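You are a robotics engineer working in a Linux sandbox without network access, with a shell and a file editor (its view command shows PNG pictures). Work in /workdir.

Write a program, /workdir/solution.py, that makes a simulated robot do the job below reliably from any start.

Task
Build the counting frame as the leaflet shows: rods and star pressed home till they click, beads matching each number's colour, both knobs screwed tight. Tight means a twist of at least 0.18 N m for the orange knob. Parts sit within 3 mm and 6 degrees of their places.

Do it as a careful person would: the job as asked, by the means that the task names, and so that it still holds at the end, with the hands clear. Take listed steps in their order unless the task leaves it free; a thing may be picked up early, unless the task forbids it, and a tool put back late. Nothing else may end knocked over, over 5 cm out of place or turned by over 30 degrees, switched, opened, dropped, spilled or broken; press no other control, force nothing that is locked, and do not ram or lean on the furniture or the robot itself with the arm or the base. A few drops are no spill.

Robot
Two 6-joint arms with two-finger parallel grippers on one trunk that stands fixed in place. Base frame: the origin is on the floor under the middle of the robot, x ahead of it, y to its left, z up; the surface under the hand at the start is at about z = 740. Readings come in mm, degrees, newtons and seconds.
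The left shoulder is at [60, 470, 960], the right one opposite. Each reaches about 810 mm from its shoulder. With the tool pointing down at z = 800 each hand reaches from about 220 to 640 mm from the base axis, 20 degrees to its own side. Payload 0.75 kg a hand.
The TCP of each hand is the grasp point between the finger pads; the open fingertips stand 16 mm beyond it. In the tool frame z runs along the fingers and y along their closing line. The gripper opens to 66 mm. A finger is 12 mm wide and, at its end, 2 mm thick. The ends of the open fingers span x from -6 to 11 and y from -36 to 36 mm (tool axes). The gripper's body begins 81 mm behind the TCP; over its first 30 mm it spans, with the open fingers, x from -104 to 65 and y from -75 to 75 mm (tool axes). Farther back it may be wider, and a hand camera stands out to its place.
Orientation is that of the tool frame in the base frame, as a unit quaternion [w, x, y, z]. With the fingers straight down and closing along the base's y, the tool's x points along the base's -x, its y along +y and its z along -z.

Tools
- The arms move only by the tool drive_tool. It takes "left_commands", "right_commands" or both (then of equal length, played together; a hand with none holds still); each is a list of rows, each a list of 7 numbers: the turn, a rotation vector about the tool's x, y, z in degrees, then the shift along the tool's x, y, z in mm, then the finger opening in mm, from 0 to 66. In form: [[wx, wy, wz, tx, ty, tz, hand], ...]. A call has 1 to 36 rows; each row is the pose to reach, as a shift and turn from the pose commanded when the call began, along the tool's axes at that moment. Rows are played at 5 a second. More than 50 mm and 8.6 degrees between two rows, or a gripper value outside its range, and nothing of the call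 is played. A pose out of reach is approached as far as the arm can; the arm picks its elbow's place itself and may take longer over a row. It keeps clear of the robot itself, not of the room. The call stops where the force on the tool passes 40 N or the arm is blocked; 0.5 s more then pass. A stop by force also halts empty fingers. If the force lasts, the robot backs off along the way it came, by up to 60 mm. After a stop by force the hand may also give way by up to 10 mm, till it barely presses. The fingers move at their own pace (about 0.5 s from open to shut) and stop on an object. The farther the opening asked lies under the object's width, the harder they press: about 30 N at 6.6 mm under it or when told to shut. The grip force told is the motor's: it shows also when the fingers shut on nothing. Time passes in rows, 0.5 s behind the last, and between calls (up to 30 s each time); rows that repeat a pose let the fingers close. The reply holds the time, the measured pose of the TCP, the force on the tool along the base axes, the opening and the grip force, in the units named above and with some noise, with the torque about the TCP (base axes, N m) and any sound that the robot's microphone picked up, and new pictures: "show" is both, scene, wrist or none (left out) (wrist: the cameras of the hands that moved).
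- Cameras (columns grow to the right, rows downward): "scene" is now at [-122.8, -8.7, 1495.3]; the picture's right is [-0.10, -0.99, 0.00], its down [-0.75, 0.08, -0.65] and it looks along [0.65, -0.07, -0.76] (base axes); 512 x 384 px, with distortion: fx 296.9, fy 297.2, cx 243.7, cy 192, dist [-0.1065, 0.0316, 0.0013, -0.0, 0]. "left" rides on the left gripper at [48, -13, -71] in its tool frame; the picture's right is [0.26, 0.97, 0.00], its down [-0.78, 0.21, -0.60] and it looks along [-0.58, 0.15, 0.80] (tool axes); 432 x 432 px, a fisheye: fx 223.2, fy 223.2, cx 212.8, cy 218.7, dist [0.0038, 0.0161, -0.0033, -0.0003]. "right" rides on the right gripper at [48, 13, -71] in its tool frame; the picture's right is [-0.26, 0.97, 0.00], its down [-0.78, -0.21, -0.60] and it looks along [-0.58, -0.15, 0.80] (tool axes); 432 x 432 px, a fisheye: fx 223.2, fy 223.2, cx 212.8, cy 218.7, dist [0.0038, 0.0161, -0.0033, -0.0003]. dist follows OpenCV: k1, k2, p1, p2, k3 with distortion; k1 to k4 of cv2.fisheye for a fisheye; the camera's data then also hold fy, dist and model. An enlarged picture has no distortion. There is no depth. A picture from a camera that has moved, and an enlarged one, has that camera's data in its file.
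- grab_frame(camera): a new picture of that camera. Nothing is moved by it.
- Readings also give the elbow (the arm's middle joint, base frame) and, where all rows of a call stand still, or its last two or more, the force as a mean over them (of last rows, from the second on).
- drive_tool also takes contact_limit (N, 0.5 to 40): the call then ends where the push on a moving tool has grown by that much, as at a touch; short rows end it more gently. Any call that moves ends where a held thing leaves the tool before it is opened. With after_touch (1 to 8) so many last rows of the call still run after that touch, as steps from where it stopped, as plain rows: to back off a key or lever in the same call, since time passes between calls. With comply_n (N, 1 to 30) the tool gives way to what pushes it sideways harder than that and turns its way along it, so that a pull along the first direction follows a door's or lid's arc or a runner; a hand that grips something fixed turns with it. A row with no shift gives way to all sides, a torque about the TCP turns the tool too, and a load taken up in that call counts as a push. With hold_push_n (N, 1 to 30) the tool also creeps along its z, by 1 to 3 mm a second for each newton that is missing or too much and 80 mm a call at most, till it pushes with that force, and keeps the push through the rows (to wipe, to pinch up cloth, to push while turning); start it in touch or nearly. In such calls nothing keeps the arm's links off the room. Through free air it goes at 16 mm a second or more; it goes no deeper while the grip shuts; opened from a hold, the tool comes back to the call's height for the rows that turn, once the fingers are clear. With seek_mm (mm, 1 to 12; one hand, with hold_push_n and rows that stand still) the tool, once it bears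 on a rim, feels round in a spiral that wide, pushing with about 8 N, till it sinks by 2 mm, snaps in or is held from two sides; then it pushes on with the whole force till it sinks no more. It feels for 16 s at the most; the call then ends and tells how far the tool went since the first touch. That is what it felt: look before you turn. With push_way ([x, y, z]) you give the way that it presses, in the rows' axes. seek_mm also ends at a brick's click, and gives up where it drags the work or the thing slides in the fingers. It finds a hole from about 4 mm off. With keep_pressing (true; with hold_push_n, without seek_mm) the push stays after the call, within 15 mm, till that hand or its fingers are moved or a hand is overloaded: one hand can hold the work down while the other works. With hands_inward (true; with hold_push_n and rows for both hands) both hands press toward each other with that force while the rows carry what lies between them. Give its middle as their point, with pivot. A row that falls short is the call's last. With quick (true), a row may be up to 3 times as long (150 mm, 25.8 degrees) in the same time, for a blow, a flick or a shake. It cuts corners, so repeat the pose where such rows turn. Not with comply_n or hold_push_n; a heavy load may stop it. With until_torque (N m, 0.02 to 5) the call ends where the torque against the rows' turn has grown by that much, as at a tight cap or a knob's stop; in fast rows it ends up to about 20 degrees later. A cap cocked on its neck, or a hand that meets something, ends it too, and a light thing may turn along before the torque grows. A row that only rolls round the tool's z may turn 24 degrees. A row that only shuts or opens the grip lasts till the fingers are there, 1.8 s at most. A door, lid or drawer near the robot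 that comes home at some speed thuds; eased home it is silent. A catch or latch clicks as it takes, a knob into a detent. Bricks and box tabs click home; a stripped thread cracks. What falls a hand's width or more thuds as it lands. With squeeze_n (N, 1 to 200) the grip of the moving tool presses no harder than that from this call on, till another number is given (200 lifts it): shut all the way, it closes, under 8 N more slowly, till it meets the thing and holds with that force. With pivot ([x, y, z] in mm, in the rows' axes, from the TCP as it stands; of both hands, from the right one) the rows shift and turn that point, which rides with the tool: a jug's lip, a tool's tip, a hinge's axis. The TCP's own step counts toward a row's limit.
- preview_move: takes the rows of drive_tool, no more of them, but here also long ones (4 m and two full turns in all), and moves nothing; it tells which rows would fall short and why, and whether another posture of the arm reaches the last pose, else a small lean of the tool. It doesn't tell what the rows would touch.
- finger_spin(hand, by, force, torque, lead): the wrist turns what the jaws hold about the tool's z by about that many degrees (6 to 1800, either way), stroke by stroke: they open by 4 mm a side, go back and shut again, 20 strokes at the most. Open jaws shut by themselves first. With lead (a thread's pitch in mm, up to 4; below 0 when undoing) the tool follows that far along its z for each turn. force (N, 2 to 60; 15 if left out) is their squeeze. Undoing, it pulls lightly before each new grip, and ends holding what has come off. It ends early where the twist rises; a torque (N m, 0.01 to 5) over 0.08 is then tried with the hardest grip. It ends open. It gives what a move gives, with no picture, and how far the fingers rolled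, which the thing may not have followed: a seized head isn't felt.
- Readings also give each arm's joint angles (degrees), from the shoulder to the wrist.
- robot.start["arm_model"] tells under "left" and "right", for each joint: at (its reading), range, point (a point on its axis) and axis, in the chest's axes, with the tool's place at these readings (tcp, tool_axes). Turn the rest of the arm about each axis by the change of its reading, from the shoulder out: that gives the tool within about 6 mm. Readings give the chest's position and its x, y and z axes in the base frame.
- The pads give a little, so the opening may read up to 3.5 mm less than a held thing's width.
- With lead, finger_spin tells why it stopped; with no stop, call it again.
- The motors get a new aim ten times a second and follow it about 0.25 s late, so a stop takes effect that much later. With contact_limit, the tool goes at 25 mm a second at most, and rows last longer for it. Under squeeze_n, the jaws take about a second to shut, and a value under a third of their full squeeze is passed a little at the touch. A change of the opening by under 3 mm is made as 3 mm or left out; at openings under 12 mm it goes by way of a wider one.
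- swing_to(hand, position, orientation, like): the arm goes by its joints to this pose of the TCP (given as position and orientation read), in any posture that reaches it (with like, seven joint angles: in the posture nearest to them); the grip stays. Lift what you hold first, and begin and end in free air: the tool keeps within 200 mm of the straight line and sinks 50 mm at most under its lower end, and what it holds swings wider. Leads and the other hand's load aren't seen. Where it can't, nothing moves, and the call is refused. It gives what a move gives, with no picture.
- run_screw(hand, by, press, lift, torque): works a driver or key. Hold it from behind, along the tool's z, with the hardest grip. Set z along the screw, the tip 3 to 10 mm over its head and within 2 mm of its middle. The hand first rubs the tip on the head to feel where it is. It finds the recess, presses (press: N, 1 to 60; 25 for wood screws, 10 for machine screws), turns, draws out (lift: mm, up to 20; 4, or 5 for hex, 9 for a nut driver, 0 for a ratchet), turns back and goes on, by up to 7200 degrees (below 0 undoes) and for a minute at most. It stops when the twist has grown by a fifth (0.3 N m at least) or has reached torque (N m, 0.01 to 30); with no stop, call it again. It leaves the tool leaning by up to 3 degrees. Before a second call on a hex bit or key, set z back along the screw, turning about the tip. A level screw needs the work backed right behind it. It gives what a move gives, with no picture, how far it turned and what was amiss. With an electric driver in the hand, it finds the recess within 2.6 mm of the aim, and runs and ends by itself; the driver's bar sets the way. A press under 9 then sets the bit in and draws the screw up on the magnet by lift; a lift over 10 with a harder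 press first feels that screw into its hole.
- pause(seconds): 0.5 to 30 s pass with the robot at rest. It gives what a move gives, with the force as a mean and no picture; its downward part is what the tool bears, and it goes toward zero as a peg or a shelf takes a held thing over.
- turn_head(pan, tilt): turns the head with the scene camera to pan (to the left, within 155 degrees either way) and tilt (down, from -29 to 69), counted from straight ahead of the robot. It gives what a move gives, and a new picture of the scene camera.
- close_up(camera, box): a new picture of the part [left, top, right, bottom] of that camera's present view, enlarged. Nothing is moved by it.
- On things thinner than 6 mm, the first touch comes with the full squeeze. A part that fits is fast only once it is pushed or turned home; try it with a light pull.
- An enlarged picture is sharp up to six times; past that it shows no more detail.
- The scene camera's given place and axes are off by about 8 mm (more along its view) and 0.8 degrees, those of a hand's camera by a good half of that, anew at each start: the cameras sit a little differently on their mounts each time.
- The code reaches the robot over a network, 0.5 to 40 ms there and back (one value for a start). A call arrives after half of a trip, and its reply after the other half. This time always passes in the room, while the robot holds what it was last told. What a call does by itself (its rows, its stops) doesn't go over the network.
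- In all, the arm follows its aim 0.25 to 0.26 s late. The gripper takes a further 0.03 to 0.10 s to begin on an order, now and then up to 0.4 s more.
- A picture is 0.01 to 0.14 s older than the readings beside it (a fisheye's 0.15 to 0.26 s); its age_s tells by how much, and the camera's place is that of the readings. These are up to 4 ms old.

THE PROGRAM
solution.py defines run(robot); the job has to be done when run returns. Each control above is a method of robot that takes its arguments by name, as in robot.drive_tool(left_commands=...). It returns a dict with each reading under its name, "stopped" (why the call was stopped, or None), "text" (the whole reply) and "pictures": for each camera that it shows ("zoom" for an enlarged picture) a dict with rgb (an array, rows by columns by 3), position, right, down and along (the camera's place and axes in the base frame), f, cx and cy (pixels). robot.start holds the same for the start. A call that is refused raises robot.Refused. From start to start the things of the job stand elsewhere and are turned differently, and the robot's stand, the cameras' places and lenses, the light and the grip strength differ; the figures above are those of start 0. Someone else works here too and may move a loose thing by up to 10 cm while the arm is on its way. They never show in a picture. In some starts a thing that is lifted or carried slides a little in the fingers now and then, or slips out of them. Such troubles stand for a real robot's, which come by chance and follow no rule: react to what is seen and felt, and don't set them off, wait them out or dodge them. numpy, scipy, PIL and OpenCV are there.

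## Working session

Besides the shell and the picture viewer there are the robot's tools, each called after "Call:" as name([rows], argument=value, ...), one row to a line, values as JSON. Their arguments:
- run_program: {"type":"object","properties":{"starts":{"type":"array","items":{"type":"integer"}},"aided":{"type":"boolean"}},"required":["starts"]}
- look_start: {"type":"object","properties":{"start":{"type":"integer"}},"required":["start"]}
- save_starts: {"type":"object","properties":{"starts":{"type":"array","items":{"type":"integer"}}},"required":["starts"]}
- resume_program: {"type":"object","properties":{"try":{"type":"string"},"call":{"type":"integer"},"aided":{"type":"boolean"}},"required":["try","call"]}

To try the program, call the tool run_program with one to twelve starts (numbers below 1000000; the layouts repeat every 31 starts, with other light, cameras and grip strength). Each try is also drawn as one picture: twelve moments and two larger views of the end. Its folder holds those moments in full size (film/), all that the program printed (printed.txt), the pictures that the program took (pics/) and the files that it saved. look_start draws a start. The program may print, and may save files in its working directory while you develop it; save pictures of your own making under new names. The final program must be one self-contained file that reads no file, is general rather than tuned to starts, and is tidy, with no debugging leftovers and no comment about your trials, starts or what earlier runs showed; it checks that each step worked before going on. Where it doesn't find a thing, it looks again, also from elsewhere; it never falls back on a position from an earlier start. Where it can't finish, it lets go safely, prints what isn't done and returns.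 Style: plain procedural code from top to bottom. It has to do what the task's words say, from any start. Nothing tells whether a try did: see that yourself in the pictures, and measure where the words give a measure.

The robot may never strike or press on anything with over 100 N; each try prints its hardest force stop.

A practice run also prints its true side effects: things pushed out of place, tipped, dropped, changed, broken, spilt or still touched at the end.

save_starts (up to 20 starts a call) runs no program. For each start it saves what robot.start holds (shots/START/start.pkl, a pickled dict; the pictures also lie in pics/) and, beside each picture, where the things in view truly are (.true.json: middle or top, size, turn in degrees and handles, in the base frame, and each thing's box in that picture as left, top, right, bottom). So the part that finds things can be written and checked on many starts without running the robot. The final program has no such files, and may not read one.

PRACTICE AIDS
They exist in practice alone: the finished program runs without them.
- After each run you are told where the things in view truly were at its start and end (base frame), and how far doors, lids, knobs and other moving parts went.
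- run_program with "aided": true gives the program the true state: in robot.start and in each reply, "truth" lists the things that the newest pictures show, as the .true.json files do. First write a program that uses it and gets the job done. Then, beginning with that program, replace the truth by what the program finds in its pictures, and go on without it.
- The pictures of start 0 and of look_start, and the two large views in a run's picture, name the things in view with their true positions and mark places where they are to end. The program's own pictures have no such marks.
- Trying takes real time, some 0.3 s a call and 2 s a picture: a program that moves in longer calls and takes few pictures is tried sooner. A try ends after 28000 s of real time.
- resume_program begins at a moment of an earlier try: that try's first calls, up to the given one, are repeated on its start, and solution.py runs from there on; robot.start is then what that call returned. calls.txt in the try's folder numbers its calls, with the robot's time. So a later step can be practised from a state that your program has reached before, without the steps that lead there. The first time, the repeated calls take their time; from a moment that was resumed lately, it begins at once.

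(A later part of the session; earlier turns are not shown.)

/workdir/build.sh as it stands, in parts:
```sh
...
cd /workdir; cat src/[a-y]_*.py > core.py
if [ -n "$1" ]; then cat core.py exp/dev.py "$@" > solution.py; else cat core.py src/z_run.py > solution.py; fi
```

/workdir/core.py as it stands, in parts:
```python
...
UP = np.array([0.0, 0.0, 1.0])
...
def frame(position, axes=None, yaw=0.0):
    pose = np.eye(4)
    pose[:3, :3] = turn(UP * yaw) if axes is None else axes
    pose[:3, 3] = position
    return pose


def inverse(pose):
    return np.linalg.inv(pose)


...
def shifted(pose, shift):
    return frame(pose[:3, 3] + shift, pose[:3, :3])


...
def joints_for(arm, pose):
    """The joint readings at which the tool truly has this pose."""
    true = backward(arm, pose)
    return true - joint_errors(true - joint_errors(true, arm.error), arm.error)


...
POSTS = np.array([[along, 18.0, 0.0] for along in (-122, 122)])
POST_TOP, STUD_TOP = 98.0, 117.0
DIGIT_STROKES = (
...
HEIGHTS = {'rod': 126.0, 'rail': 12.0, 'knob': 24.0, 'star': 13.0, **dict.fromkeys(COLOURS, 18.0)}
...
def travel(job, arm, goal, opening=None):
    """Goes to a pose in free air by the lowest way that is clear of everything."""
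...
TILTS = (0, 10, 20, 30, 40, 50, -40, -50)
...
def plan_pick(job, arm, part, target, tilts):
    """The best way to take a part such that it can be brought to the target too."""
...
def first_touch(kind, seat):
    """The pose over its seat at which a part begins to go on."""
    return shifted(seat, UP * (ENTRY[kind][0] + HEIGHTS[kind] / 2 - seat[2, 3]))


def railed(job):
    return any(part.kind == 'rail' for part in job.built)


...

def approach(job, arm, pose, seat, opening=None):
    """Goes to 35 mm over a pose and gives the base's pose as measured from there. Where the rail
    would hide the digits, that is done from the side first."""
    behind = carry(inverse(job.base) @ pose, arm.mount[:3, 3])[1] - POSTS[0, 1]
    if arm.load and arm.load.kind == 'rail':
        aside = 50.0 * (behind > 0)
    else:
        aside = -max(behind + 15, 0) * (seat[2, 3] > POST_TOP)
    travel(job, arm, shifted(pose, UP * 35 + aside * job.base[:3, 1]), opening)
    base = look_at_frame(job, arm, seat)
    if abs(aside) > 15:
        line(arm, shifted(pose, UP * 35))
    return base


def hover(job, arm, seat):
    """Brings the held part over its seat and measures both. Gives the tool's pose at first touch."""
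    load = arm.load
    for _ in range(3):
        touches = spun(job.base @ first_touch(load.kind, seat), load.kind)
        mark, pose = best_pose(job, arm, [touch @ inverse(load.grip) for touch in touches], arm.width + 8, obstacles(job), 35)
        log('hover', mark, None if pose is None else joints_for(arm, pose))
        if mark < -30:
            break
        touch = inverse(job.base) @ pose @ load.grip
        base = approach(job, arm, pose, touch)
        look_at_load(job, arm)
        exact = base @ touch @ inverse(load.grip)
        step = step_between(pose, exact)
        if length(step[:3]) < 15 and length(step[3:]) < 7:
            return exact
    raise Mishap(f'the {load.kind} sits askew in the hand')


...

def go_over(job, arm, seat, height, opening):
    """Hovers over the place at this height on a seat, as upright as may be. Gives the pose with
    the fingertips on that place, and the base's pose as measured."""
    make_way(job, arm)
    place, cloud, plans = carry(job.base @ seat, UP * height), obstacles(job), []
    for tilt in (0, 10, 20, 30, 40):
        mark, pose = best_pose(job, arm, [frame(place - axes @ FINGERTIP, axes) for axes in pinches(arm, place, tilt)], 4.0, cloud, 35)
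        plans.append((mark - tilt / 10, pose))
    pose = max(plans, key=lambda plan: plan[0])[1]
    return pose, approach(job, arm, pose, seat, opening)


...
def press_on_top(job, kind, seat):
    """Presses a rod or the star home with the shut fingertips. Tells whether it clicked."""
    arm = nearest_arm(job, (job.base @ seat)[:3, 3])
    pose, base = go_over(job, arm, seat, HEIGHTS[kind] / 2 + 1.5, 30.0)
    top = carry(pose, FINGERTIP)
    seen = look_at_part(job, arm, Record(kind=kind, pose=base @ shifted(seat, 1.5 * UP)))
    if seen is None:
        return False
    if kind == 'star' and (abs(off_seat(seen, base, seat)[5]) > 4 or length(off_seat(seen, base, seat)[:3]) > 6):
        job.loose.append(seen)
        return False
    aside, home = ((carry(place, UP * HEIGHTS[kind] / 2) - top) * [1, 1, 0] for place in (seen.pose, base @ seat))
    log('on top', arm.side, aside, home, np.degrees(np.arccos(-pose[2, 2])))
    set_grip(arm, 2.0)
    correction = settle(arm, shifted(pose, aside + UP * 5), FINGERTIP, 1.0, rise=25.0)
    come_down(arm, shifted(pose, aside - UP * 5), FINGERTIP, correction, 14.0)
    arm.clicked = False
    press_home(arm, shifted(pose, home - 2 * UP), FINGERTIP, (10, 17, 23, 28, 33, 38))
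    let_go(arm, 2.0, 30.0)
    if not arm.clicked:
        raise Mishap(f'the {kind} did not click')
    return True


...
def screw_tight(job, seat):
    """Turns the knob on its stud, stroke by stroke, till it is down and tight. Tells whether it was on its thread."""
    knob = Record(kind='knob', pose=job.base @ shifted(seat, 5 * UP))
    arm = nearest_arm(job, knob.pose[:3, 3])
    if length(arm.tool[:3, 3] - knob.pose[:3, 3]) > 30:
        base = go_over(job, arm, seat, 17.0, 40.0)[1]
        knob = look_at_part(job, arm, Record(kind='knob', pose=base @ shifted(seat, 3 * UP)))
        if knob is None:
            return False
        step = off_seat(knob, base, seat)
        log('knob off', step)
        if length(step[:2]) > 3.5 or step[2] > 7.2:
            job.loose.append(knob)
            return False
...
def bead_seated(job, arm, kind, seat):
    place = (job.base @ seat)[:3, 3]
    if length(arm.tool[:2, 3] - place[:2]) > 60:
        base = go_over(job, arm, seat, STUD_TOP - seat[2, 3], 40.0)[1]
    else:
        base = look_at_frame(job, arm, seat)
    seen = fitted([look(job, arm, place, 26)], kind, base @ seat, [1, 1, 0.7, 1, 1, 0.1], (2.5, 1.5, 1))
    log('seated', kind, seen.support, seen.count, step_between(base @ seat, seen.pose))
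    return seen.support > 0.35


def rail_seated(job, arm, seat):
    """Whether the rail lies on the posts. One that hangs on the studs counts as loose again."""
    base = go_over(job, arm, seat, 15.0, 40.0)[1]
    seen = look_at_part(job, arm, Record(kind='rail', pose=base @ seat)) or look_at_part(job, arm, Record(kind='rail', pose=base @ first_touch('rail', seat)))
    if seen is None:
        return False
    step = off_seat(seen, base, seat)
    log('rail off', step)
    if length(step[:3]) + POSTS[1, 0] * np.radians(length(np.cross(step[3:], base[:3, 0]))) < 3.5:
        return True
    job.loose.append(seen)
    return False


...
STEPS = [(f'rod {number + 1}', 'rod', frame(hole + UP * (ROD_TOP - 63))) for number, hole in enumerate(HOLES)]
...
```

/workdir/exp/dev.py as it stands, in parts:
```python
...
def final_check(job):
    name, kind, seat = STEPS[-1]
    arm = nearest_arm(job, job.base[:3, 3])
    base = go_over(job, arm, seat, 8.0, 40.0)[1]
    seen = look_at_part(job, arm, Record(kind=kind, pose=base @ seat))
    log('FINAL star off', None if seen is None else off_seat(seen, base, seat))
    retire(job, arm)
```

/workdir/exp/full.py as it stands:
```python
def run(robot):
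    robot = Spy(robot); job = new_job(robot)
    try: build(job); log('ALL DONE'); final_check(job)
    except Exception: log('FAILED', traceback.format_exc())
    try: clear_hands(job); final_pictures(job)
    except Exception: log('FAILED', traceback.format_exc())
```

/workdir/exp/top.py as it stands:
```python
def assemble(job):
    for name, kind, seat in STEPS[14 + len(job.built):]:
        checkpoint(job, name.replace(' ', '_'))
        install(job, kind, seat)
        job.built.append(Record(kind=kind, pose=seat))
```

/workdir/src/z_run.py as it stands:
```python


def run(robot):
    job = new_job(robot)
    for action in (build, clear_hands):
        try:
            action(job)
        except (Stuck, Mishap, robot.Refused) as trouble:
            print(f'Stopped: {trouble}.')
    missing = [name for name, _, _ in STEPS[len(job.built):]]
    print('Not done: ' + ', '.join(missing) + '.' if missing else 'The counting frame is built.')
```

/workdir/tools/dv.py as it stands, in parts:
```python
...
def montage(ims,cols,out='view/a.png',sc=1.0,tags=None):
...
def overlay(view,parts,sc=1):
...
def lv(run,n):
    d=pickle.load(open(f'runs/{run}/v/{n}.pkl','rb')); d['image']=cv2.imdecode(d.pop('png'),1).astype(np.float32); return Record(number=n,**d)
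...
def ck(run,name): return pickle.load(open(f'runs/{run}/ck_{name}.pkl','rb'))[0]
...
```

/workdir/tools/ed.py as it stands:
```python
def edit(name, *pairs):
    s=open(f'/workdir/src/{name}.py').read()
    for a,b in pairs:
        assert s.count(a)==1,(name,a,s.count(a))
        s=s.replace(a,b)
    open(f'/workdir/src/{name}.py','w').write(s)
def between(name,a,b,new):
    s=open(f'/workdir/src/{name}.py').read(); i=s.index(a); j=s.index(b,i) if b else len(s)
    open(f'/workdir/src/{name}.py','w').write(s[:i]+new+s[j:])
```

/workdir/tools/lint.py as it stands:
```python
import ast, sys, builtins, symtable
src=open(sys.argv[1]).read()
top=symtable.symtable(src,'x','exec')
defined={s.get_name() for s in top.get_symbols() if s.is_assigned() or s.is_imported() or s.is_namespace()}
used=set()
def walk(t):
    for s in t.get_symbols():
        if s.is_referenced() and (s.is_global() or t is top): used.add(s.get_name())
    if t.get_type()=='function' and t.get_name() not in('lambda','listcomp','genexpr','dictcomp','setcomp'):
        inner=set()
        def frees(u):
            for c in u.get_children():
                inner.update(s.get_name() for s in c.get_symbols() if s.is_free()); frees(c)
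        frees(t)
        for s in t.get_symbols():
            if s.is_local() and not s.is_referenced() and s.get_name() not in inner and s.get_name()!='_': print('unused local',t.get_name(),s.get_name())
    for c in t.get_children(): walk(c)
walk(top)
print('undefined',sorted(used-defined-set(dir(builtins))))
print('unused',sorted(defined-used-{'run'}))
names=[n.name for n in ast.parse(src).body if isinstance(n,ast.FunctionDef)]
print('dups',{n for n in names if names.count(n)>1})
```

```bash
cd /workdir && python3 - <<'EOF'
import sys; sys.path.insert(0,'tools')
from ed import *
edit('k_place',("def approach(job, arm, pose, seat, opening=None):","def approach(job, arm, kind, seat, pose, opening=None):"),
("""    if arm.load and arm.load.kind == 'rail':""","""    if arm.load and kind == 'rail':"""),
("(seat[2, 3] > POST_TOP)","(kind == 'rail' or railed(job))"),
("base = approach(job, arm, pose, touch)","base = approach(job, arm, load.kind, touch, pose)"))
edit('l_fasten',("def go_over(job, arm, seat, height, opening):","def go_over(job, arm, kind, seat, height, opening):"),
("approach(job, arm, pose, seat, opening)","approach(job, arm, kind, seat, pose, opening)"),
("go_over(job, arm, seat, HEIGHTS","go_over(job, arm, kind, seat, HEIGHTS"),
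("go_over(job, arm, seat, 17.0","go_over(job, arm, 'knob', seat, 17.0"),
("go_over(job, arm, seat, STUD_TOP","go_over(job, arm, kind, seat, STUD_TOP"),
("go_over(job, arm, seat, 15.0","go_over(job, arm, 'rail', seat, 15.0"))
edit('d_base',("POST_TOP, STUD_TOP = 98.0, 117.0","STUD_TOP = 117.0"))
s=open('exp/dev.py').read().replace("go_over(job, arm, seat, 8.0","go_over(job, arm, kind, seat, 8.0")
open('exp/dev.py','w').write(s)
EOF
./build.sh exp/top.py exp/full.py; python3 tools/lint.py solution.py | tail -3; python3 - <<'EOF'
import sys,time; sys.path.insert(0,'/workdir/tools')
from dv import *
import core
core.log=lambda *a:print(*a)
job=ck('034_start8','the_top_rail'); arm=job.right
rail=[p for p in job.loose if p.kind=='rail'][0]
seat=STEPS[14][2]
plan=plan_pick(job,arm,rail,job.base@first_touch('rail',seat),TILTS)
arm.load=Record(kind='rail',grip=inverse(plan.tool)@rail.pose); job.loose.remove(rail) if False else None
job.loose=[p for p in job.loose if p is not rail]
arm.tool=shifted(plan.tool,UP*42); arm.joints=joints_for(arm,arm.tool); arm.width=27
core.follow=lambda arm,path,o:print(len(path))
t=time.time(); travel(job,arm,shifted(job.base@first_touch('rail',seat)@frame([0,0,0],yaw=180)@inverse(arm.load.grip),UP*35)); print(time.time()-t)
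t=time.time(); travel(job,arm,shifted(job.base@first_touch('rail',seat)@inverse(arm.load.grip),UP*35)); print(time.time()-t)
EOF
```

```text
undefined []
unused ['_', 'balls_of', 'restore', 'star_point', 'stroke_outline', 'time']
dups {'assemble', 'fitted', 'look'}
   way [(6191, 809), (5509, 834), (5038, 859), (2029, 884), (1, 909)]
23
0.05861330032348633
   way [(3248, 809), (2484, 834), (2168, 859), (1400, 884), (0, 909)]
18
0.04631614685058594
```

```bash
cd /workdir && python3 - <<'EOF'
import sys,time; sys.path.insert(0,'/workdir/tools')
from dv import *
ims=[overlay(lv('034_start8',n),[]) for n in (151,157,164,165)]+[cv2.imread('runs/034_start8/film/05_242s.png')[:,:,::-1]]
montage(ims,3,sc=.8)
job=ck('034_start8','the_top_rail'); print(job.rims[::16].round()); print(job.holder[[0,-1]].round())
EOF
sed -n 158,166p runs/034_start8/calls.txt | cut -c1-400
```

```text
[[ 415. -353.  751.    7.]
 [ 571. -353.  751.    7.]
 [ 415. -131.  751.    7.]
 [ 415. -246.  751.    7.]
 [ 718. -131.  751.    7.]
 [ 562. -131.  751.    7.]
 [ 718. -353.  751.    7.]
 [ 718. -238.  751.    7.]
 [ 411.  303.  751.    7.]
 [ 567.  303.  751.    7.]
 [ 411.  525.  751.    7.]
 [ 411.  410.  751.    7.]
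 [ 714.  525.  751.    7.]
 [ 558.  525.  751.    7.]
 [ 714.  303.  751.    7.]
 [ 714.  418.  751.    7.]]
[[ 657. -310.  767.    8.]
 [ 473. -331.  767.    8.]]
158 220.3 s drive_tool
159 222.4 s drive_tool
160 223.5 s drive_tool
161 225.4 s drive_tool
162 229.6 s drive_tool
163 230.6 s pause
164 230.6 s close_up
165 230.6 s close_up
166 233.3 s drive_tool
```

View /workdir/view/a.png

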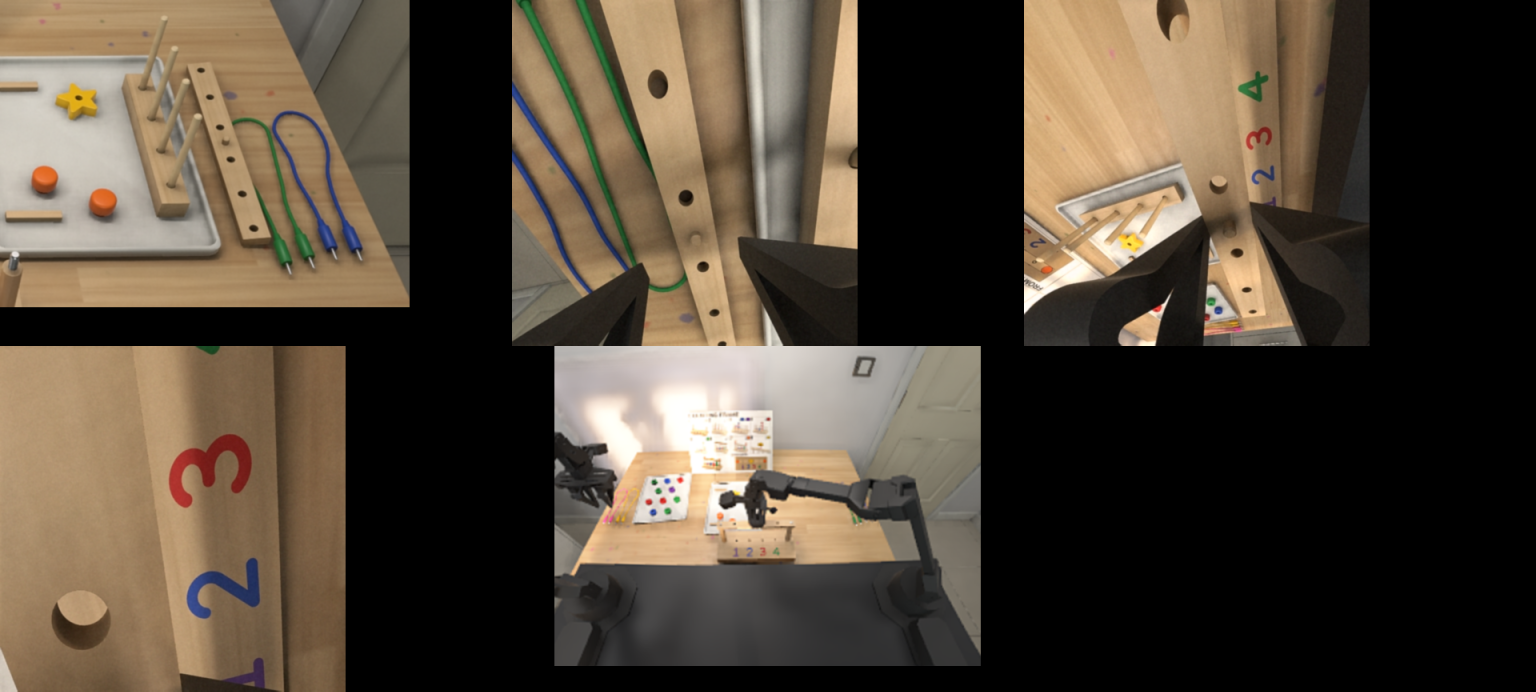

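```bash
cd /workdir; ls; wc -l src/*.py exp/*.py; cat build.sh
```

```text
build.sh
cal.pkl
core.py
exp
lib0.py
lv.py
mot0.py
pics
runs
shots
sight.pkl
solution.py
src
src_old
start0
strokes.pkl
tools
view
vis0.py
x0.pkl
   168 src/a_geometry.py
   128 src/b_motion.py
   203 src/c_vision.py
    80 src/d_base.py
   128 src/e_calibration.py
   168 src/f_parts.py
   106 src/g_survey.py
   149 src/h_hand.py
    42 src/h_search.py
   136 src/i_drag.py
   248 src/j_pick.py
   176 src/k_place.py
   148 src/l_fasten.py
    81 src/m_job.py
    11 src/z_run.py
    48 exp/dev.py
    27 exp/e1.py
    24 exp/e10.py
    12 exp/e11.py
    14 exp/e12.py
    29 exp/e13.py
    22 exp/e14.py
    30 exp/e2.py
    16 exp/e3.py
    25 exp/e4.py
     7 exp/e5.py
    17 exp/e6.py
    26 exp/e7.py
    16 exp/e8.py
    29 exp/e9.py
     6 exp/full.py
     5 exp/top.py
  2325 total
#!/bin/bash
# build.sh [exp-file]: concatenates src into solution.py (and core.py for offline use)
cd /workdir; cat src/[a-y]_*.py > core.py
if [ -n "$1" ]; then cat core.py exp/dev.py "$@" > solution.py; else cat core.py src/z_run.py > solution.py; fi
```

```bash
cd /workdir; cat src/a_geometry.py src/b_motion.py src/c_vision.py
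```

```text
"""Builds the counting frame of the leaflet with two soft arms that are guided by their cameras.

Lengths are in mm and angles in degrees. A pose is a 4 x 4 matrix in the robot's base frame; a step
is six numbers: a shift and a rotation vector along the base axes.
"""
import itertools
import re
from types import SimpleNamespace as Record

import cv2
import numpy as np
from scipy.optimize import least_squares
from scipy.spatial.transform import Rotation

TABLE = 740.0
UP = np.array([0.0, 0.0, 1.0])


class Stuck(Exception):
    """The job can't be finished."""


class Mishap(Exception):
    """Something didn't go as planned: look round and try again."""


# ---------------------------------------------------------------- geometry

def unit(vectors):
    vectors = np.asarray(vectors, float)
    return vectors / (np.linalg.norm(vectors, axis=-1, keepdims=True) + 1e-12)


def length(vectors):
    return np.linalg.norm(vectors, axis=-1)


def wrap(angle, period=360.0):
    return (angle + period / 2) % period - period / 2


def bearing(vector):
    return np.degrees(np.arctan2(vector[1], vector[0]))


def level(angle):
    """The level unit vector with this bearing."""
    return np.array([np.cos(np.radians(angle)), np.sin(np.radians(angle)), 0.0])


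def turn(vector):
    return cv2.Rodrigues(np.radians(np.asarray(vector, float)))[0]


def turn_of(axes):
    return np.degrees(Rotation.from_matrix(axes[..., :3, :3]).as_rotvec())


def frame(position, axes=None, yaw=0.0):
    pose = np.eye(4)
    pose[:3, :3] = turn(UP * yaw) if axes is None else axes
    pose[:3, 3] = position
    return pose


def inverse(pose):
    return np.linalg.inv(pose)


def carry(pose, points):
    return np.asarray(points, float) @ pose[:3, :3].T + pose[:3, 3]


def shifted(pose, shift):
    return frame(pose[:3, 3] + shift, pose[:3, :3])


def stepped(pose, step):
    return frame(pose[:3, 3] + step[:3], turn(step[3:]) @ pose[:3, :3])


def step_between(start, end):
    spin = end[..., :3, :3] @ np.swapaxes(start[..., :3, :3], -1, -2)
    return np.concatenate([end[..., :3, 3] - start[..., :3, 3], turn_of(spin)], -1)


def yaw_of(pose):
    return bearing(pose[:3, 0])


def tool_axes(heading, tilt=0.0, roll=0.0):
    """Fingers down, then tilted outward along the heading, then rolled about themselves."""
    return turn(UP * heading) @ turn([0, 180 - tilt, 0]) @ turn(UP * roll)


# ---------------------------------------------------------------- the arms' kinematics

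UPPER_ARM, FOREARM, HAND = np.array([60.0, 0.0, 300.0]), 300.0, 200.0
JOINT_AXES = (2, 1, 1, 2, 1, 2)
JOINT_RANGE = np.array([[-170, 170], [-100, 66], [26, 168], [-110, 110], [18, 118], [-168, 168]])
USUAL_JOINTS = np.array([0.0, 30.0, 70.0, 0.0, 70.0, 0.0])


def links(arm, joints):
    """The frames of the six joints and of the tool; the joints may be a stack of postures."""
    angles = np.radians(joints)
    offsets = (arm.shoulder, 0, UPPER_ARM, UP * FOREARM, 0, 0, UP * HAND)
    frames = []
    for index, offset in enumerate(offsets):
        link = np.broadcast_to(np.eye(4), angles.shape[:-1] + (4, 4)).copy()
        link[..., :3, 3] = offset
        if index < 6:
            a, b = (JOINT_AXES[index] + 1) % 3, (JOINT_AXES[index] + 2) % 3
            link[..., a, a] = link[..., b, b] = np.cos(angles[..., index])
            link[..., b, a] = np.sin(angles[..., index])
            link[..., a, b] = -link[..., b, a]
        frames.append(frames[-1] @ link if frames else link)
    return frames


def forward(arm, joints):
    return links(arm, joints)[-1]


def backward(arm, pose):
    """The joints for a pose with the elbow up; a pose that is too far gives a stretched arm."""
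    wrist = pose[:3, 3] - pose[:3, 2] * HAND - arm.shoulder
    upper, crook = length(UPPER_ARM), np.arctan2(UPPER_ARM[0], UPPER_ARM[2])
    bend = np.arccos(np.clip((wrist @ wrist - upper ** 2 - FOREARM ** 2) / (2 * upper * FOREARM), -1, 1))
    lean = np.arctan2(length(wrist[:2]), wrist[2]) - np.arctan2(FOREARM * np.sin(bend), upper + FOREARM * np.cos(bend))
    rest = (turn(UP * bearing(wrist)) @ turn([0, np.degrees(lean + bend), 0])).T @ pose[:3, :3]
    return np.degrees([np.arctan2(wrist[1], wrist[0]), lean - crook, bend + crook, np.arctan2(rest[1, 2], rest[0, 2]),
                       np.arccos(np.clip(rest[2, 2], -1, 1)), np.arctan2(rest[2, 1], -rest[2, 0])])


def jacobian(arm, joints, point):
    """The step of a point that rides with the tool, for one degree of each joint."""
    frames = links(arm, joints)
    axes = np.array([frames[index][:3, axis] for index, axis in enumerate(JOINT_AXES)])
    levers = point - np.array([link[:3, 3] for link in frames[:6]])
    return np.vstack([np.radians(np.cross(axes, levers)).T, axes.T])


def joint_errors(joints, error):
    """True minus read joint angles: an offset, a part that grows with the angle, and sag."""
    lean = np.radians(np.cumsum(joints[..., [1, 2, 4]], -1))
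    wrong = error[:6] + error[6:12] * np.radians(joints - USUAL_JOINTS)
    wrong[..., [1, 2, 4]] += error[12:15] * (np.sin(lean) - [0.5, 1.0, 0.0])
    return wrong


def true_tool(arm, joints):
    return forward(arm, joints + joint_errors(joints, arm.error))


def joints_for(arm, pose):
    """The joint readings at which the tool truly has this pose."""
    true = backward(arm, pose)
    return true - joint_errors(true - joint_errors(true, arm.error), arm.error)


def room_of(joints):
    """How many degrees the joints stay within their range; below 0 they are out of it."""
    return min(np.min(joints - JOINT_RANGE[:, 0]), np.min(JOINT_RANGE[:, 1] - joints))


def room_in_joints(arm, pose):
    return room_of(joints_for(arm, pose))


# ---------------------------------------------------------------- moving

CAMERA_PLACE = np.array([48.0, 13.0, -71.0])
OPEN, SHUT = 66.0, 0.0
STIFFNESS = np.array([2.5, 4.0, 5.5, 1.2, 2.3, 0.6])


def read_pose(reply, side):
    w, x, y, z = reply[side + '_orientation']
    return frame(reply[side + '_position'], Rotation.from_quat([x, y, z, w]).as_matrix())


def picture_pose(picture):
    axes = np.array([picture['right'], picture['down'], picture['along']], float).T
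    return frame(picture['position'], Rotation.from_matrix(axes).as_matrix())


def new_arm(robot, side):
    start, sign = robot.start, 1 if side == 'left' else -1
    tool, camera = read_pose(start, side), picture_pose(start['pictures'][side])
    mount = frame(CAMERA_PLACE * [1, -sign, 1], tool[:3, :3].T @ camera[:3, :3])
    shoulder = np.add(start['chest position'], start['arm_model'][side]['point'][1]).round()
    arm = Record(robot=robot, side=side, sign=sign, shoulder=shoulder, mount=mount, error=np.zeros(21),
                 bias=tool[:3, 3] - (camera @ inverse(mount))[:3, 3], lens=start['pictures'][side],
                 balance=None, command=tool, opening=OPEN, load=None, clicked=False)
    note(arm, start)
    return arm


def note(arm, reply):
    """Keeps what a reply tells about the arm."""
    arm.reply, arm.still = reply, False
    arm.joints = backward(arm, shifted(read_pose(reply, arm.side), -arm.bias))
    arm.tool = true_tool(arm, arm.joints)
    arm.width = reply[arm.side + '_opening']
    arm.force = np.array(reply[arm.side + '_ft_force'])
    arm.clicked |= bool(re.search(r'heard:.*(snap|click)', reply.get('text', '')))


def droop(arm, joints):
    """How far each joint hangs under its command, and how far friction holds it back either way."""
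    frames = links(arm, joints)
    reach = length(0.7 * frames[4][:2, 3] + 0.3 * frames[6][:2, 3] - arm.shoulder[:2])
    hang = np.array([0.0, 0.0033 * reach - 0.33, 0.4, 0.0, 0.05, 0.0])
    return hang, np.array([0.15, 0.4 + 0.52 * hang[1], 0.42, 0.2, 0.28, 0.15])


def play(arm, commands, opening=None, **options):
    """Commands these joint postures, one a row, with rows put in where a step is too long."""
    arm.opening = arm.opening if opening is None else opening
    if arm.command is None:
        swing(arm, arm.tool)
    poses = [arm.command]
    for joints in commands:
        last = poses[-1]
        step = step_between(last, forward(arm, joints))
        rolling = length(step[:3]) + length(np.cross(step[3:], last[:3, 2])) < 1e-4
        count = int(max(length(step[:3]) / 48, length(step[3:]) / (23.5 if rolling else 8.3))) + 1
        poses += [stepped(last, step * (index + 1) / count) for index in range(count)]
    for first in range(1, len(poses), 36):
        moves = [inverse(arm.command) @ pose for pose in poses[first:first + 36]]
        rows = [[*map(float, turn_of(move)), *map(float, move[:3, 3]), float(arm.opening)] for move in moves]
        reply = arm.robot.drive_tool(**{arm.side + '_commands': rows}, **options)
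        note(arm, reply)
        if reply['stopped']:
            arm.command = forward(arm, rest_command(arm, arm.joints))
            return reply['stopped']
        if 'out of reach' in reply['text']:
            arm.command = None
            return 'out of reach'
        arm.command = poses[first + len(moves) - 1]
    return None


def rest_command(arm, joints):
    """The command under which the arm stays at these joints without straining."""
    return joints - droop(arm, joints)[0]


def follow(arm, path, opening=None):
    """Moves through these joint postures, with each joint led by its friction."""
    commands, last = [], arm.joints
    for joints in path:
        hang, friction = droop(arm, joints)
        commands.append(joints - hang + friction * np.clip((joints - last) / 0.1, -1, 1))
        last = joints
    stopped = play(arm, commands + [commands[-1], rest_command(arm, last)], opening)
    if stopped and stopped != 'out of reach':
        raise Mishap(stopped)


def line(arm, *poses, speed=25.0):
    """Moves the tool straight from pose to pose, by this many mm a row."""
    path, last = [], arm.tool
    for pose in poses:
        step = step_between(last, pose)
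        count = int(max(length(step[:3]) / speed, length(step[3:]) / 6.0)) + 1
        path += [joints_for(arm, stepped(last, step * (index + 1) / count)) for index in range(count)]
        last = pose
    if min(room_of(joints) for joints in path) < min(room_of(arm.joints) - 2, -6):
        raise Mishap(f'the {arm.side} hand has no straight way to its goal')
    follow(arm, path)


def swing(arm, pose):
    """Goes to a pose by the joints, in free air."""
    joints = rest_command(arm, joints_for(arm, pose))
    arm.command = forward(arm, joints)
    x, y, z, w = Rotation.from_matrix(arm.command[:3, :3]).as_quat()
    like = np.insert(joints * [-arm.sign, 1, 1, -arm.sign, 1, -arm.sign], 2, 0.0)
    note(arm, arm.robot.swing_to(hand=arm.side, position=arm.command[:3, 3].tolist(),
                                 orientation=[float(w), float(x), float(y), float(z)], like=like.tolist()))


def wait(arm):
    """Waits till the arm has come to rest, as pictures are older than their readings."""
    for _ in range(4):
        if arm.still:
            break
        before = arm.tool
        note(arm, arm.robot.pause(seconds=0.5))
        arm.still = length(arm.tool[:3, 3] - before[:3, 3]) < 0.8


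def parked(arm):
    return frame([250, arm.sign * 430, TABLE + 320], tool_axes(0))


# ---------------------------------------------------------------- pictures

WOOD_TINT = np.array([1.0, 0.81, 0.60])
PAINTS = {'purple': (256, 322, 0.28), 'blue': (195, 256, 0.33), 'red': (338, 370, 0.52), 'green': (80, 178, 0.27),
          'orange': (10, 27, 0.72), 'yellow': (36, 60, 0.68)}


def camera_pose(job, camera):
    """Where a camera truly is."""
    if camera is job.scene:
        return camera.given @ stepped(np.eye(4), camera.error)
    return camera.tool @ stepped(camera.mount, camera.error[15:])


def look(job, camera, points, margin=0.0):
    """An enlarged picture that takes in these points and a margin in mm round them."""
    if camera is not job.scene:
        wait(camera)
    lens, local = camera.lens, carry(inverse(camera_pose(job, camera)), np.reshape(points, (-1, 3)))
    radius = np.minimum(np.arctan2(length(local[:, :2]), local[:, 2]), 1.0)
    if lens.get('model') != 'fisheye':
        radius = np.tan(radius) * (1 + lens.get('dist', [0])[0] * np.tan(radius) ** 2 * 0.8)
    pixels = unit(local[:, :2]) * radius[:, None] * lens['f'] + [lens['cx'], lens['cy']]
    border = (margin / length(local) * lens['f'])[:, None]
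    size = np.array(lens['rgb'].shape[1::-1])
    low = np.clip((pixels - border).min(0), 0, size - 24)
    high = np.clip((pixels + border).max(0), low + 24, size)
    picture = job.robot.close_up(camera=camera.side, box=[*map(int, low), *map(int, high)])['pictures']['zoom']
    joints = None
    if camera is not job.scene:
        camera.joints = joints = backward(camera, picture_pose(picture) @ inverse(camera.mount))
        camera.tool = true_tool(camera, joints)
    return new_view(camera, picture['rgb'], picture['f'], [picture['cx'], picture['cy']], camera_pose(job, camera), joints)


def new_view(camera, rgb, focal, centre, pose, joints):
    image = cv2.GaussianBlur(rgb.astype(np.float32), (0, 0), 0.7)
    if camera.balance is None:
        camera.balance = colour_balance(image)
    return Record(camera=camera, image=image * camera.balance, focal=focal, centre=np.array(centre), pose=pose, joints=joints)


def colour_balance(image):
    """The gains that give the wood in a picture its usual tint."""
    hue, saturation, value = np.moveaxis(cv2.cvtColor(image / 255, cv2.COLOR_RGB2HSV), -1, 0)
    wood = image[(hue > 12) & (hue < 75) & (saturation > 0.15) & (value > 0.3) & (value < 0.98)]
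    if len(wood) < 1000:
        return np.ones(3, np.float32)
    gains = WOOD_TINT / np.median(wood / wood[:, :1], 0)
    return (gains / gains.mean()).astype(np.float32)


def painted(colours, paint, depth=1.0):
    """Which of these colours are of this paint. Less depth admits the paler shades of a glossy flank."""
    hue, saturation, value = np.moveaxis(cv2.cvtColor(np.ascontiguousarray(colours / 255), cv2.COLOR_RGB2HSV), -1, 0)
    low, high, least = PAINTS[paint]
    return ((hue - low) % 360 < high - low) & (saturation > least * depth) & (saturation * value > (0.3 if least > 0.6 else 0.08) * depth)


def project(view, points):
    local = carry(inverse(view.pose), points)
    return local[..., :2] / np.maximum(local[..., 2:], 1.0) * view.focal + view.centre


def in_picture(view, pixels, border=2):
    return np.all((pixels > border) & (pixels < np.array(view.image.shape[1::-1]) - 1 - border), -1)


def sample(image, pixels):
    pixels = pixels.astype(np.float32)
    return cv2.remap(image, pixels[..., 0], pixels[..., 1], cv2.INTER_LINEAR, borderMode=cv2.BORDER_REPLICATE)


def on_level(view, pixels, height):
    """Where the rays through these pixels meet a level plane."""
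    flat = (np.reshape(pixels, (-1, 2)) - view.centre) / view.focal
    rays = np.c_[flat, np.ones(len(flat))] @ view.pose[:3, :3].T
    return view.pose[:3, 3] + rays * ((height - view.pose[2, 3]) / np.minimum(rays[:, 2], -1e-3))[:, None]


def patches(view, mask, height, least, most):
    """The middles, on a level plane, of the patches of a mask that show so many square mm to the camera."""
    _, _, stats, middles = cv2.connectedComponentsWithStats(mask.astype(np.uint8))
    places = on_level(view, middles[1:], height)
    local = carry(inverse(view.pose), places)
    area = stats[1:, 4] * (local[:, 2] / view.focal) ** 2 * local[:, 2] / length(local)
    return places[(area > least) & (area < most)]


# ---------------------------------------------------------------- fitting shapes to pictures
# A shape is a function of the eye's place in the thing's own frame. It gives the outlines seen from
# there as (points, tangents, kind), running counter-clockwise. The kind is a paint, 'hole', 'steel' or 'wood'.

def ring(middle, radius, count=16):
    angles = np.arange(count) * 2 * np.pi / count
    spokes = np.c_[np.cos(angles), np.sin(angles), np.zeros(count)]
    return middle + radius * spokes, np.cross(UP, spokes)


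def lathe(profile, middle=(0.0, 0.0, 0.0)):
    """Points on the body that a profile of (radius, height) sweeps out round an upright axis."""
    return np.vstack([ring(np.add(middle, UP * height), radius, 48)[0] for radius, height in profile])


def silhouette(bodies, eye, spacing):
    """The outline of convex bodies taken together; each is a cloud of points."""
    middle = np.vstack(bodies).mean(0)
    toward = unit(eye - middle)
    across = unit(np.cross(toward, [0.31, 0.57, 0.11]))

    def flat(points):
        return (points - eye) @ np.c_[across, np.cross(toward, across)] * (length(eye - middle) / ((eye - points) @ toward))[:, None]

    hulls = [body[cv2.convexHull(flat(body).astype(np.float32), returnPoints=False)[:, 0]] for body in bodies]
    rims = [np.roll(flat(hull), -1, 0) - flat(hull) for hull in hulls]
    pieces = []
    for hull, rim in zip(hulls, rims):
        run = np.append(0, np.cumsum(length(rim)))
        marks = np.arange(spacing / 2, run[-1], spacing)
        side = np.searchsorted(run, marks) - 1
        sides = (np.roll(hull, -1, 0) - hull)[side]
        points = hull[side] + sides * ((marks - run[side]) / length(rim)[side])[:, None]
        free = np.ones(len(points), bool)
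        for other, other_rim in zip(hulls, rims):
            if other is not hull:
                outward = unit(other_rim[:, ::-1] * [1, -1])
                free &= np.sum((flat(points)[:, None] - flat(other)) * outward, -1).max(1) > 0.8
        pieces.append((points[free], unit(sides[free])))
    return tuple(map(np.vstack, zip(*pieces)))


def find_edges(view, points, tangents, kind, reach):
    """Seeks the edge across each outline point. Gives the outward normals, how far out the edges lie,
    which were found, which are in the picture, and the size of a pixel there."""
    rays = points - view.pose[:3, 3]
    normals = unit(np.cross(rays, tangents))
    pixel = np.maximum(rays @ view.pose[:3, 2], 1.0) / view.focal
    stride = max(reach, 2.5 * np.median(pixel)) / 12
    gap = int(np.clip(np.ceil(1.2 * np.median(pixel) / stride), 1, 6))
    skirt = 2 * gap + 1
    offsets = np.arange(-12 - skirt, 13 + skirt) * stride
    across = points[:, None] + offsets[:, None] * normals[:, None]
    smear = tangents * np.maximum(pixel, 0.6 if kind == 'wood' else 0.0)[:, None]
    colours = sum(sample(view.image, project(view, across + way * smear[:, None])) for way in (-1, 0, 1)) / 3
    inner, outer = colours[:, :25], colours[:, -25:]
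    rise = colours[:, skirt + gap:skirt + gap + 25] - colours[:, skirt - gap:skirt - gap + 25]
    strength = length(rise)
    if kind in PAINTS:
        fitting = painted(inner, kind, 0.65) & ~painted(outer, kind, 0.8)
    elif kind == 'hole':
        fitting = inner.sum(-1) < 0.62 * outer.sum(-1)
    elif kind == 'steel':
        fitting = (inner[..., 0] < 1.3 * inner[..., 2] + 10) & (outer[..., 0] > 1.2 * outer[..., 2])
    else:
        fitting = (inner.sum(-1) > 150) & (inner[..., 0] > 1.12 * inner[..., 2])
    peak = (strength[:, 1:-1] >= strength[:, :-2]) & (strength[:, 1:-1] >= strength[:, 2:]) & fitting[:, 1:-1]
    score = np.sqrt(strength[:, 1:-1]) * peak * np.exp(-0.5 * (np.arange(-11, 12) / 11) ** 2)
    best, each = score.argmax(1) + 1, np.arange(len(points))
    before, top, after = (strength[each, best + way] for way in (-1, 0, 1))
    found = peak[each, best - 1] & (top > (5 if kind == 'wood' else 12))
    distance = (best - 12 + 0.5 * (before - after) / np.minimum(before - 2 * top + after, -1e-6)) * stride
    shown = in_picture(view, project(view, points), 4)
    return normals, np.where(found, distance, 0.0), found & shown, shown, pixel


def new_part(shape, pose, spread):
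    """A thing to be fitted: its shape, its expected pose and how far it may be from that."""
    return Record(shape=shape, pose=pose, spread=np.array(spread, float), support=0.0, count=0)


def gather_edges(view, part, reach):
    """Points on the edges found for a part, with their normals and weights, and how many were sought."""
    rows, sought = [np.zeros((0, 8))], 0
    for points, tangents, kind in part.shape(carry(inverse(part.pose), view.pose[:3, 3])):
        if not len(points):
            continue
        points = carry(part.pose, points)
        normals, distance, found, shown, pixel = find_edges(view, points, tangents @ part.pose[:3, :3].T, kind, reach)
        noise = np.hypot(0.12, 0.4 * pixel) * (1.5 if kind == 'wood' else 1.0)
        rows.append(np.c_[points, normals, distance, noise][found])
        sought += shown.sum()
    return np.vstack(rows), sought


def fit(views, part, reaches=(4.0, 2.0, 1.0)):
    """Moves a part till its outlines lie on the edges in the views, and notes how well they do."""
    expected, prior = part.pose, np.diag(part.spread ** -2.0)
    for reach in reaches:
        gathered = [gather_edges(view, part, reach) for view in views]
        edges = np.vstack([rows for rows, _ in gathered])
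        normals, distance, noise = edges[:, 3:6], edges[:, 6], edges[:, 7]
        slopes = np.c_[normals, np.radians(np.cross(edges[:, :3] - part.pose[:3, 3], normals))]
        pull, step = prior @ step_between(part.pose, expected), np.zeros(6)
        for tolerance in np.geomspace(reach, reach / 8, 6):
            weights = 1 / (1 + ((distance - slopes @ step) / np.maximum(tolerance, 1.5 * noise)) ** 2) ** 2 / (2 * noise) ** 2
            part.certainty = slopes.T @ (slopes * weights[:, None])
            step = np.linalg.solve(part.certainty + prior, slopes.T @ (weights * distance) + pull)
        part.pose = stepped(part.pose, step)
    part.count = int(np.sum(np.abs(distance - slopes @ step) < 2.5 * noise))
    part.support = part.count / max(sum(sought for _, sought in gathered), 1)
    return part
```

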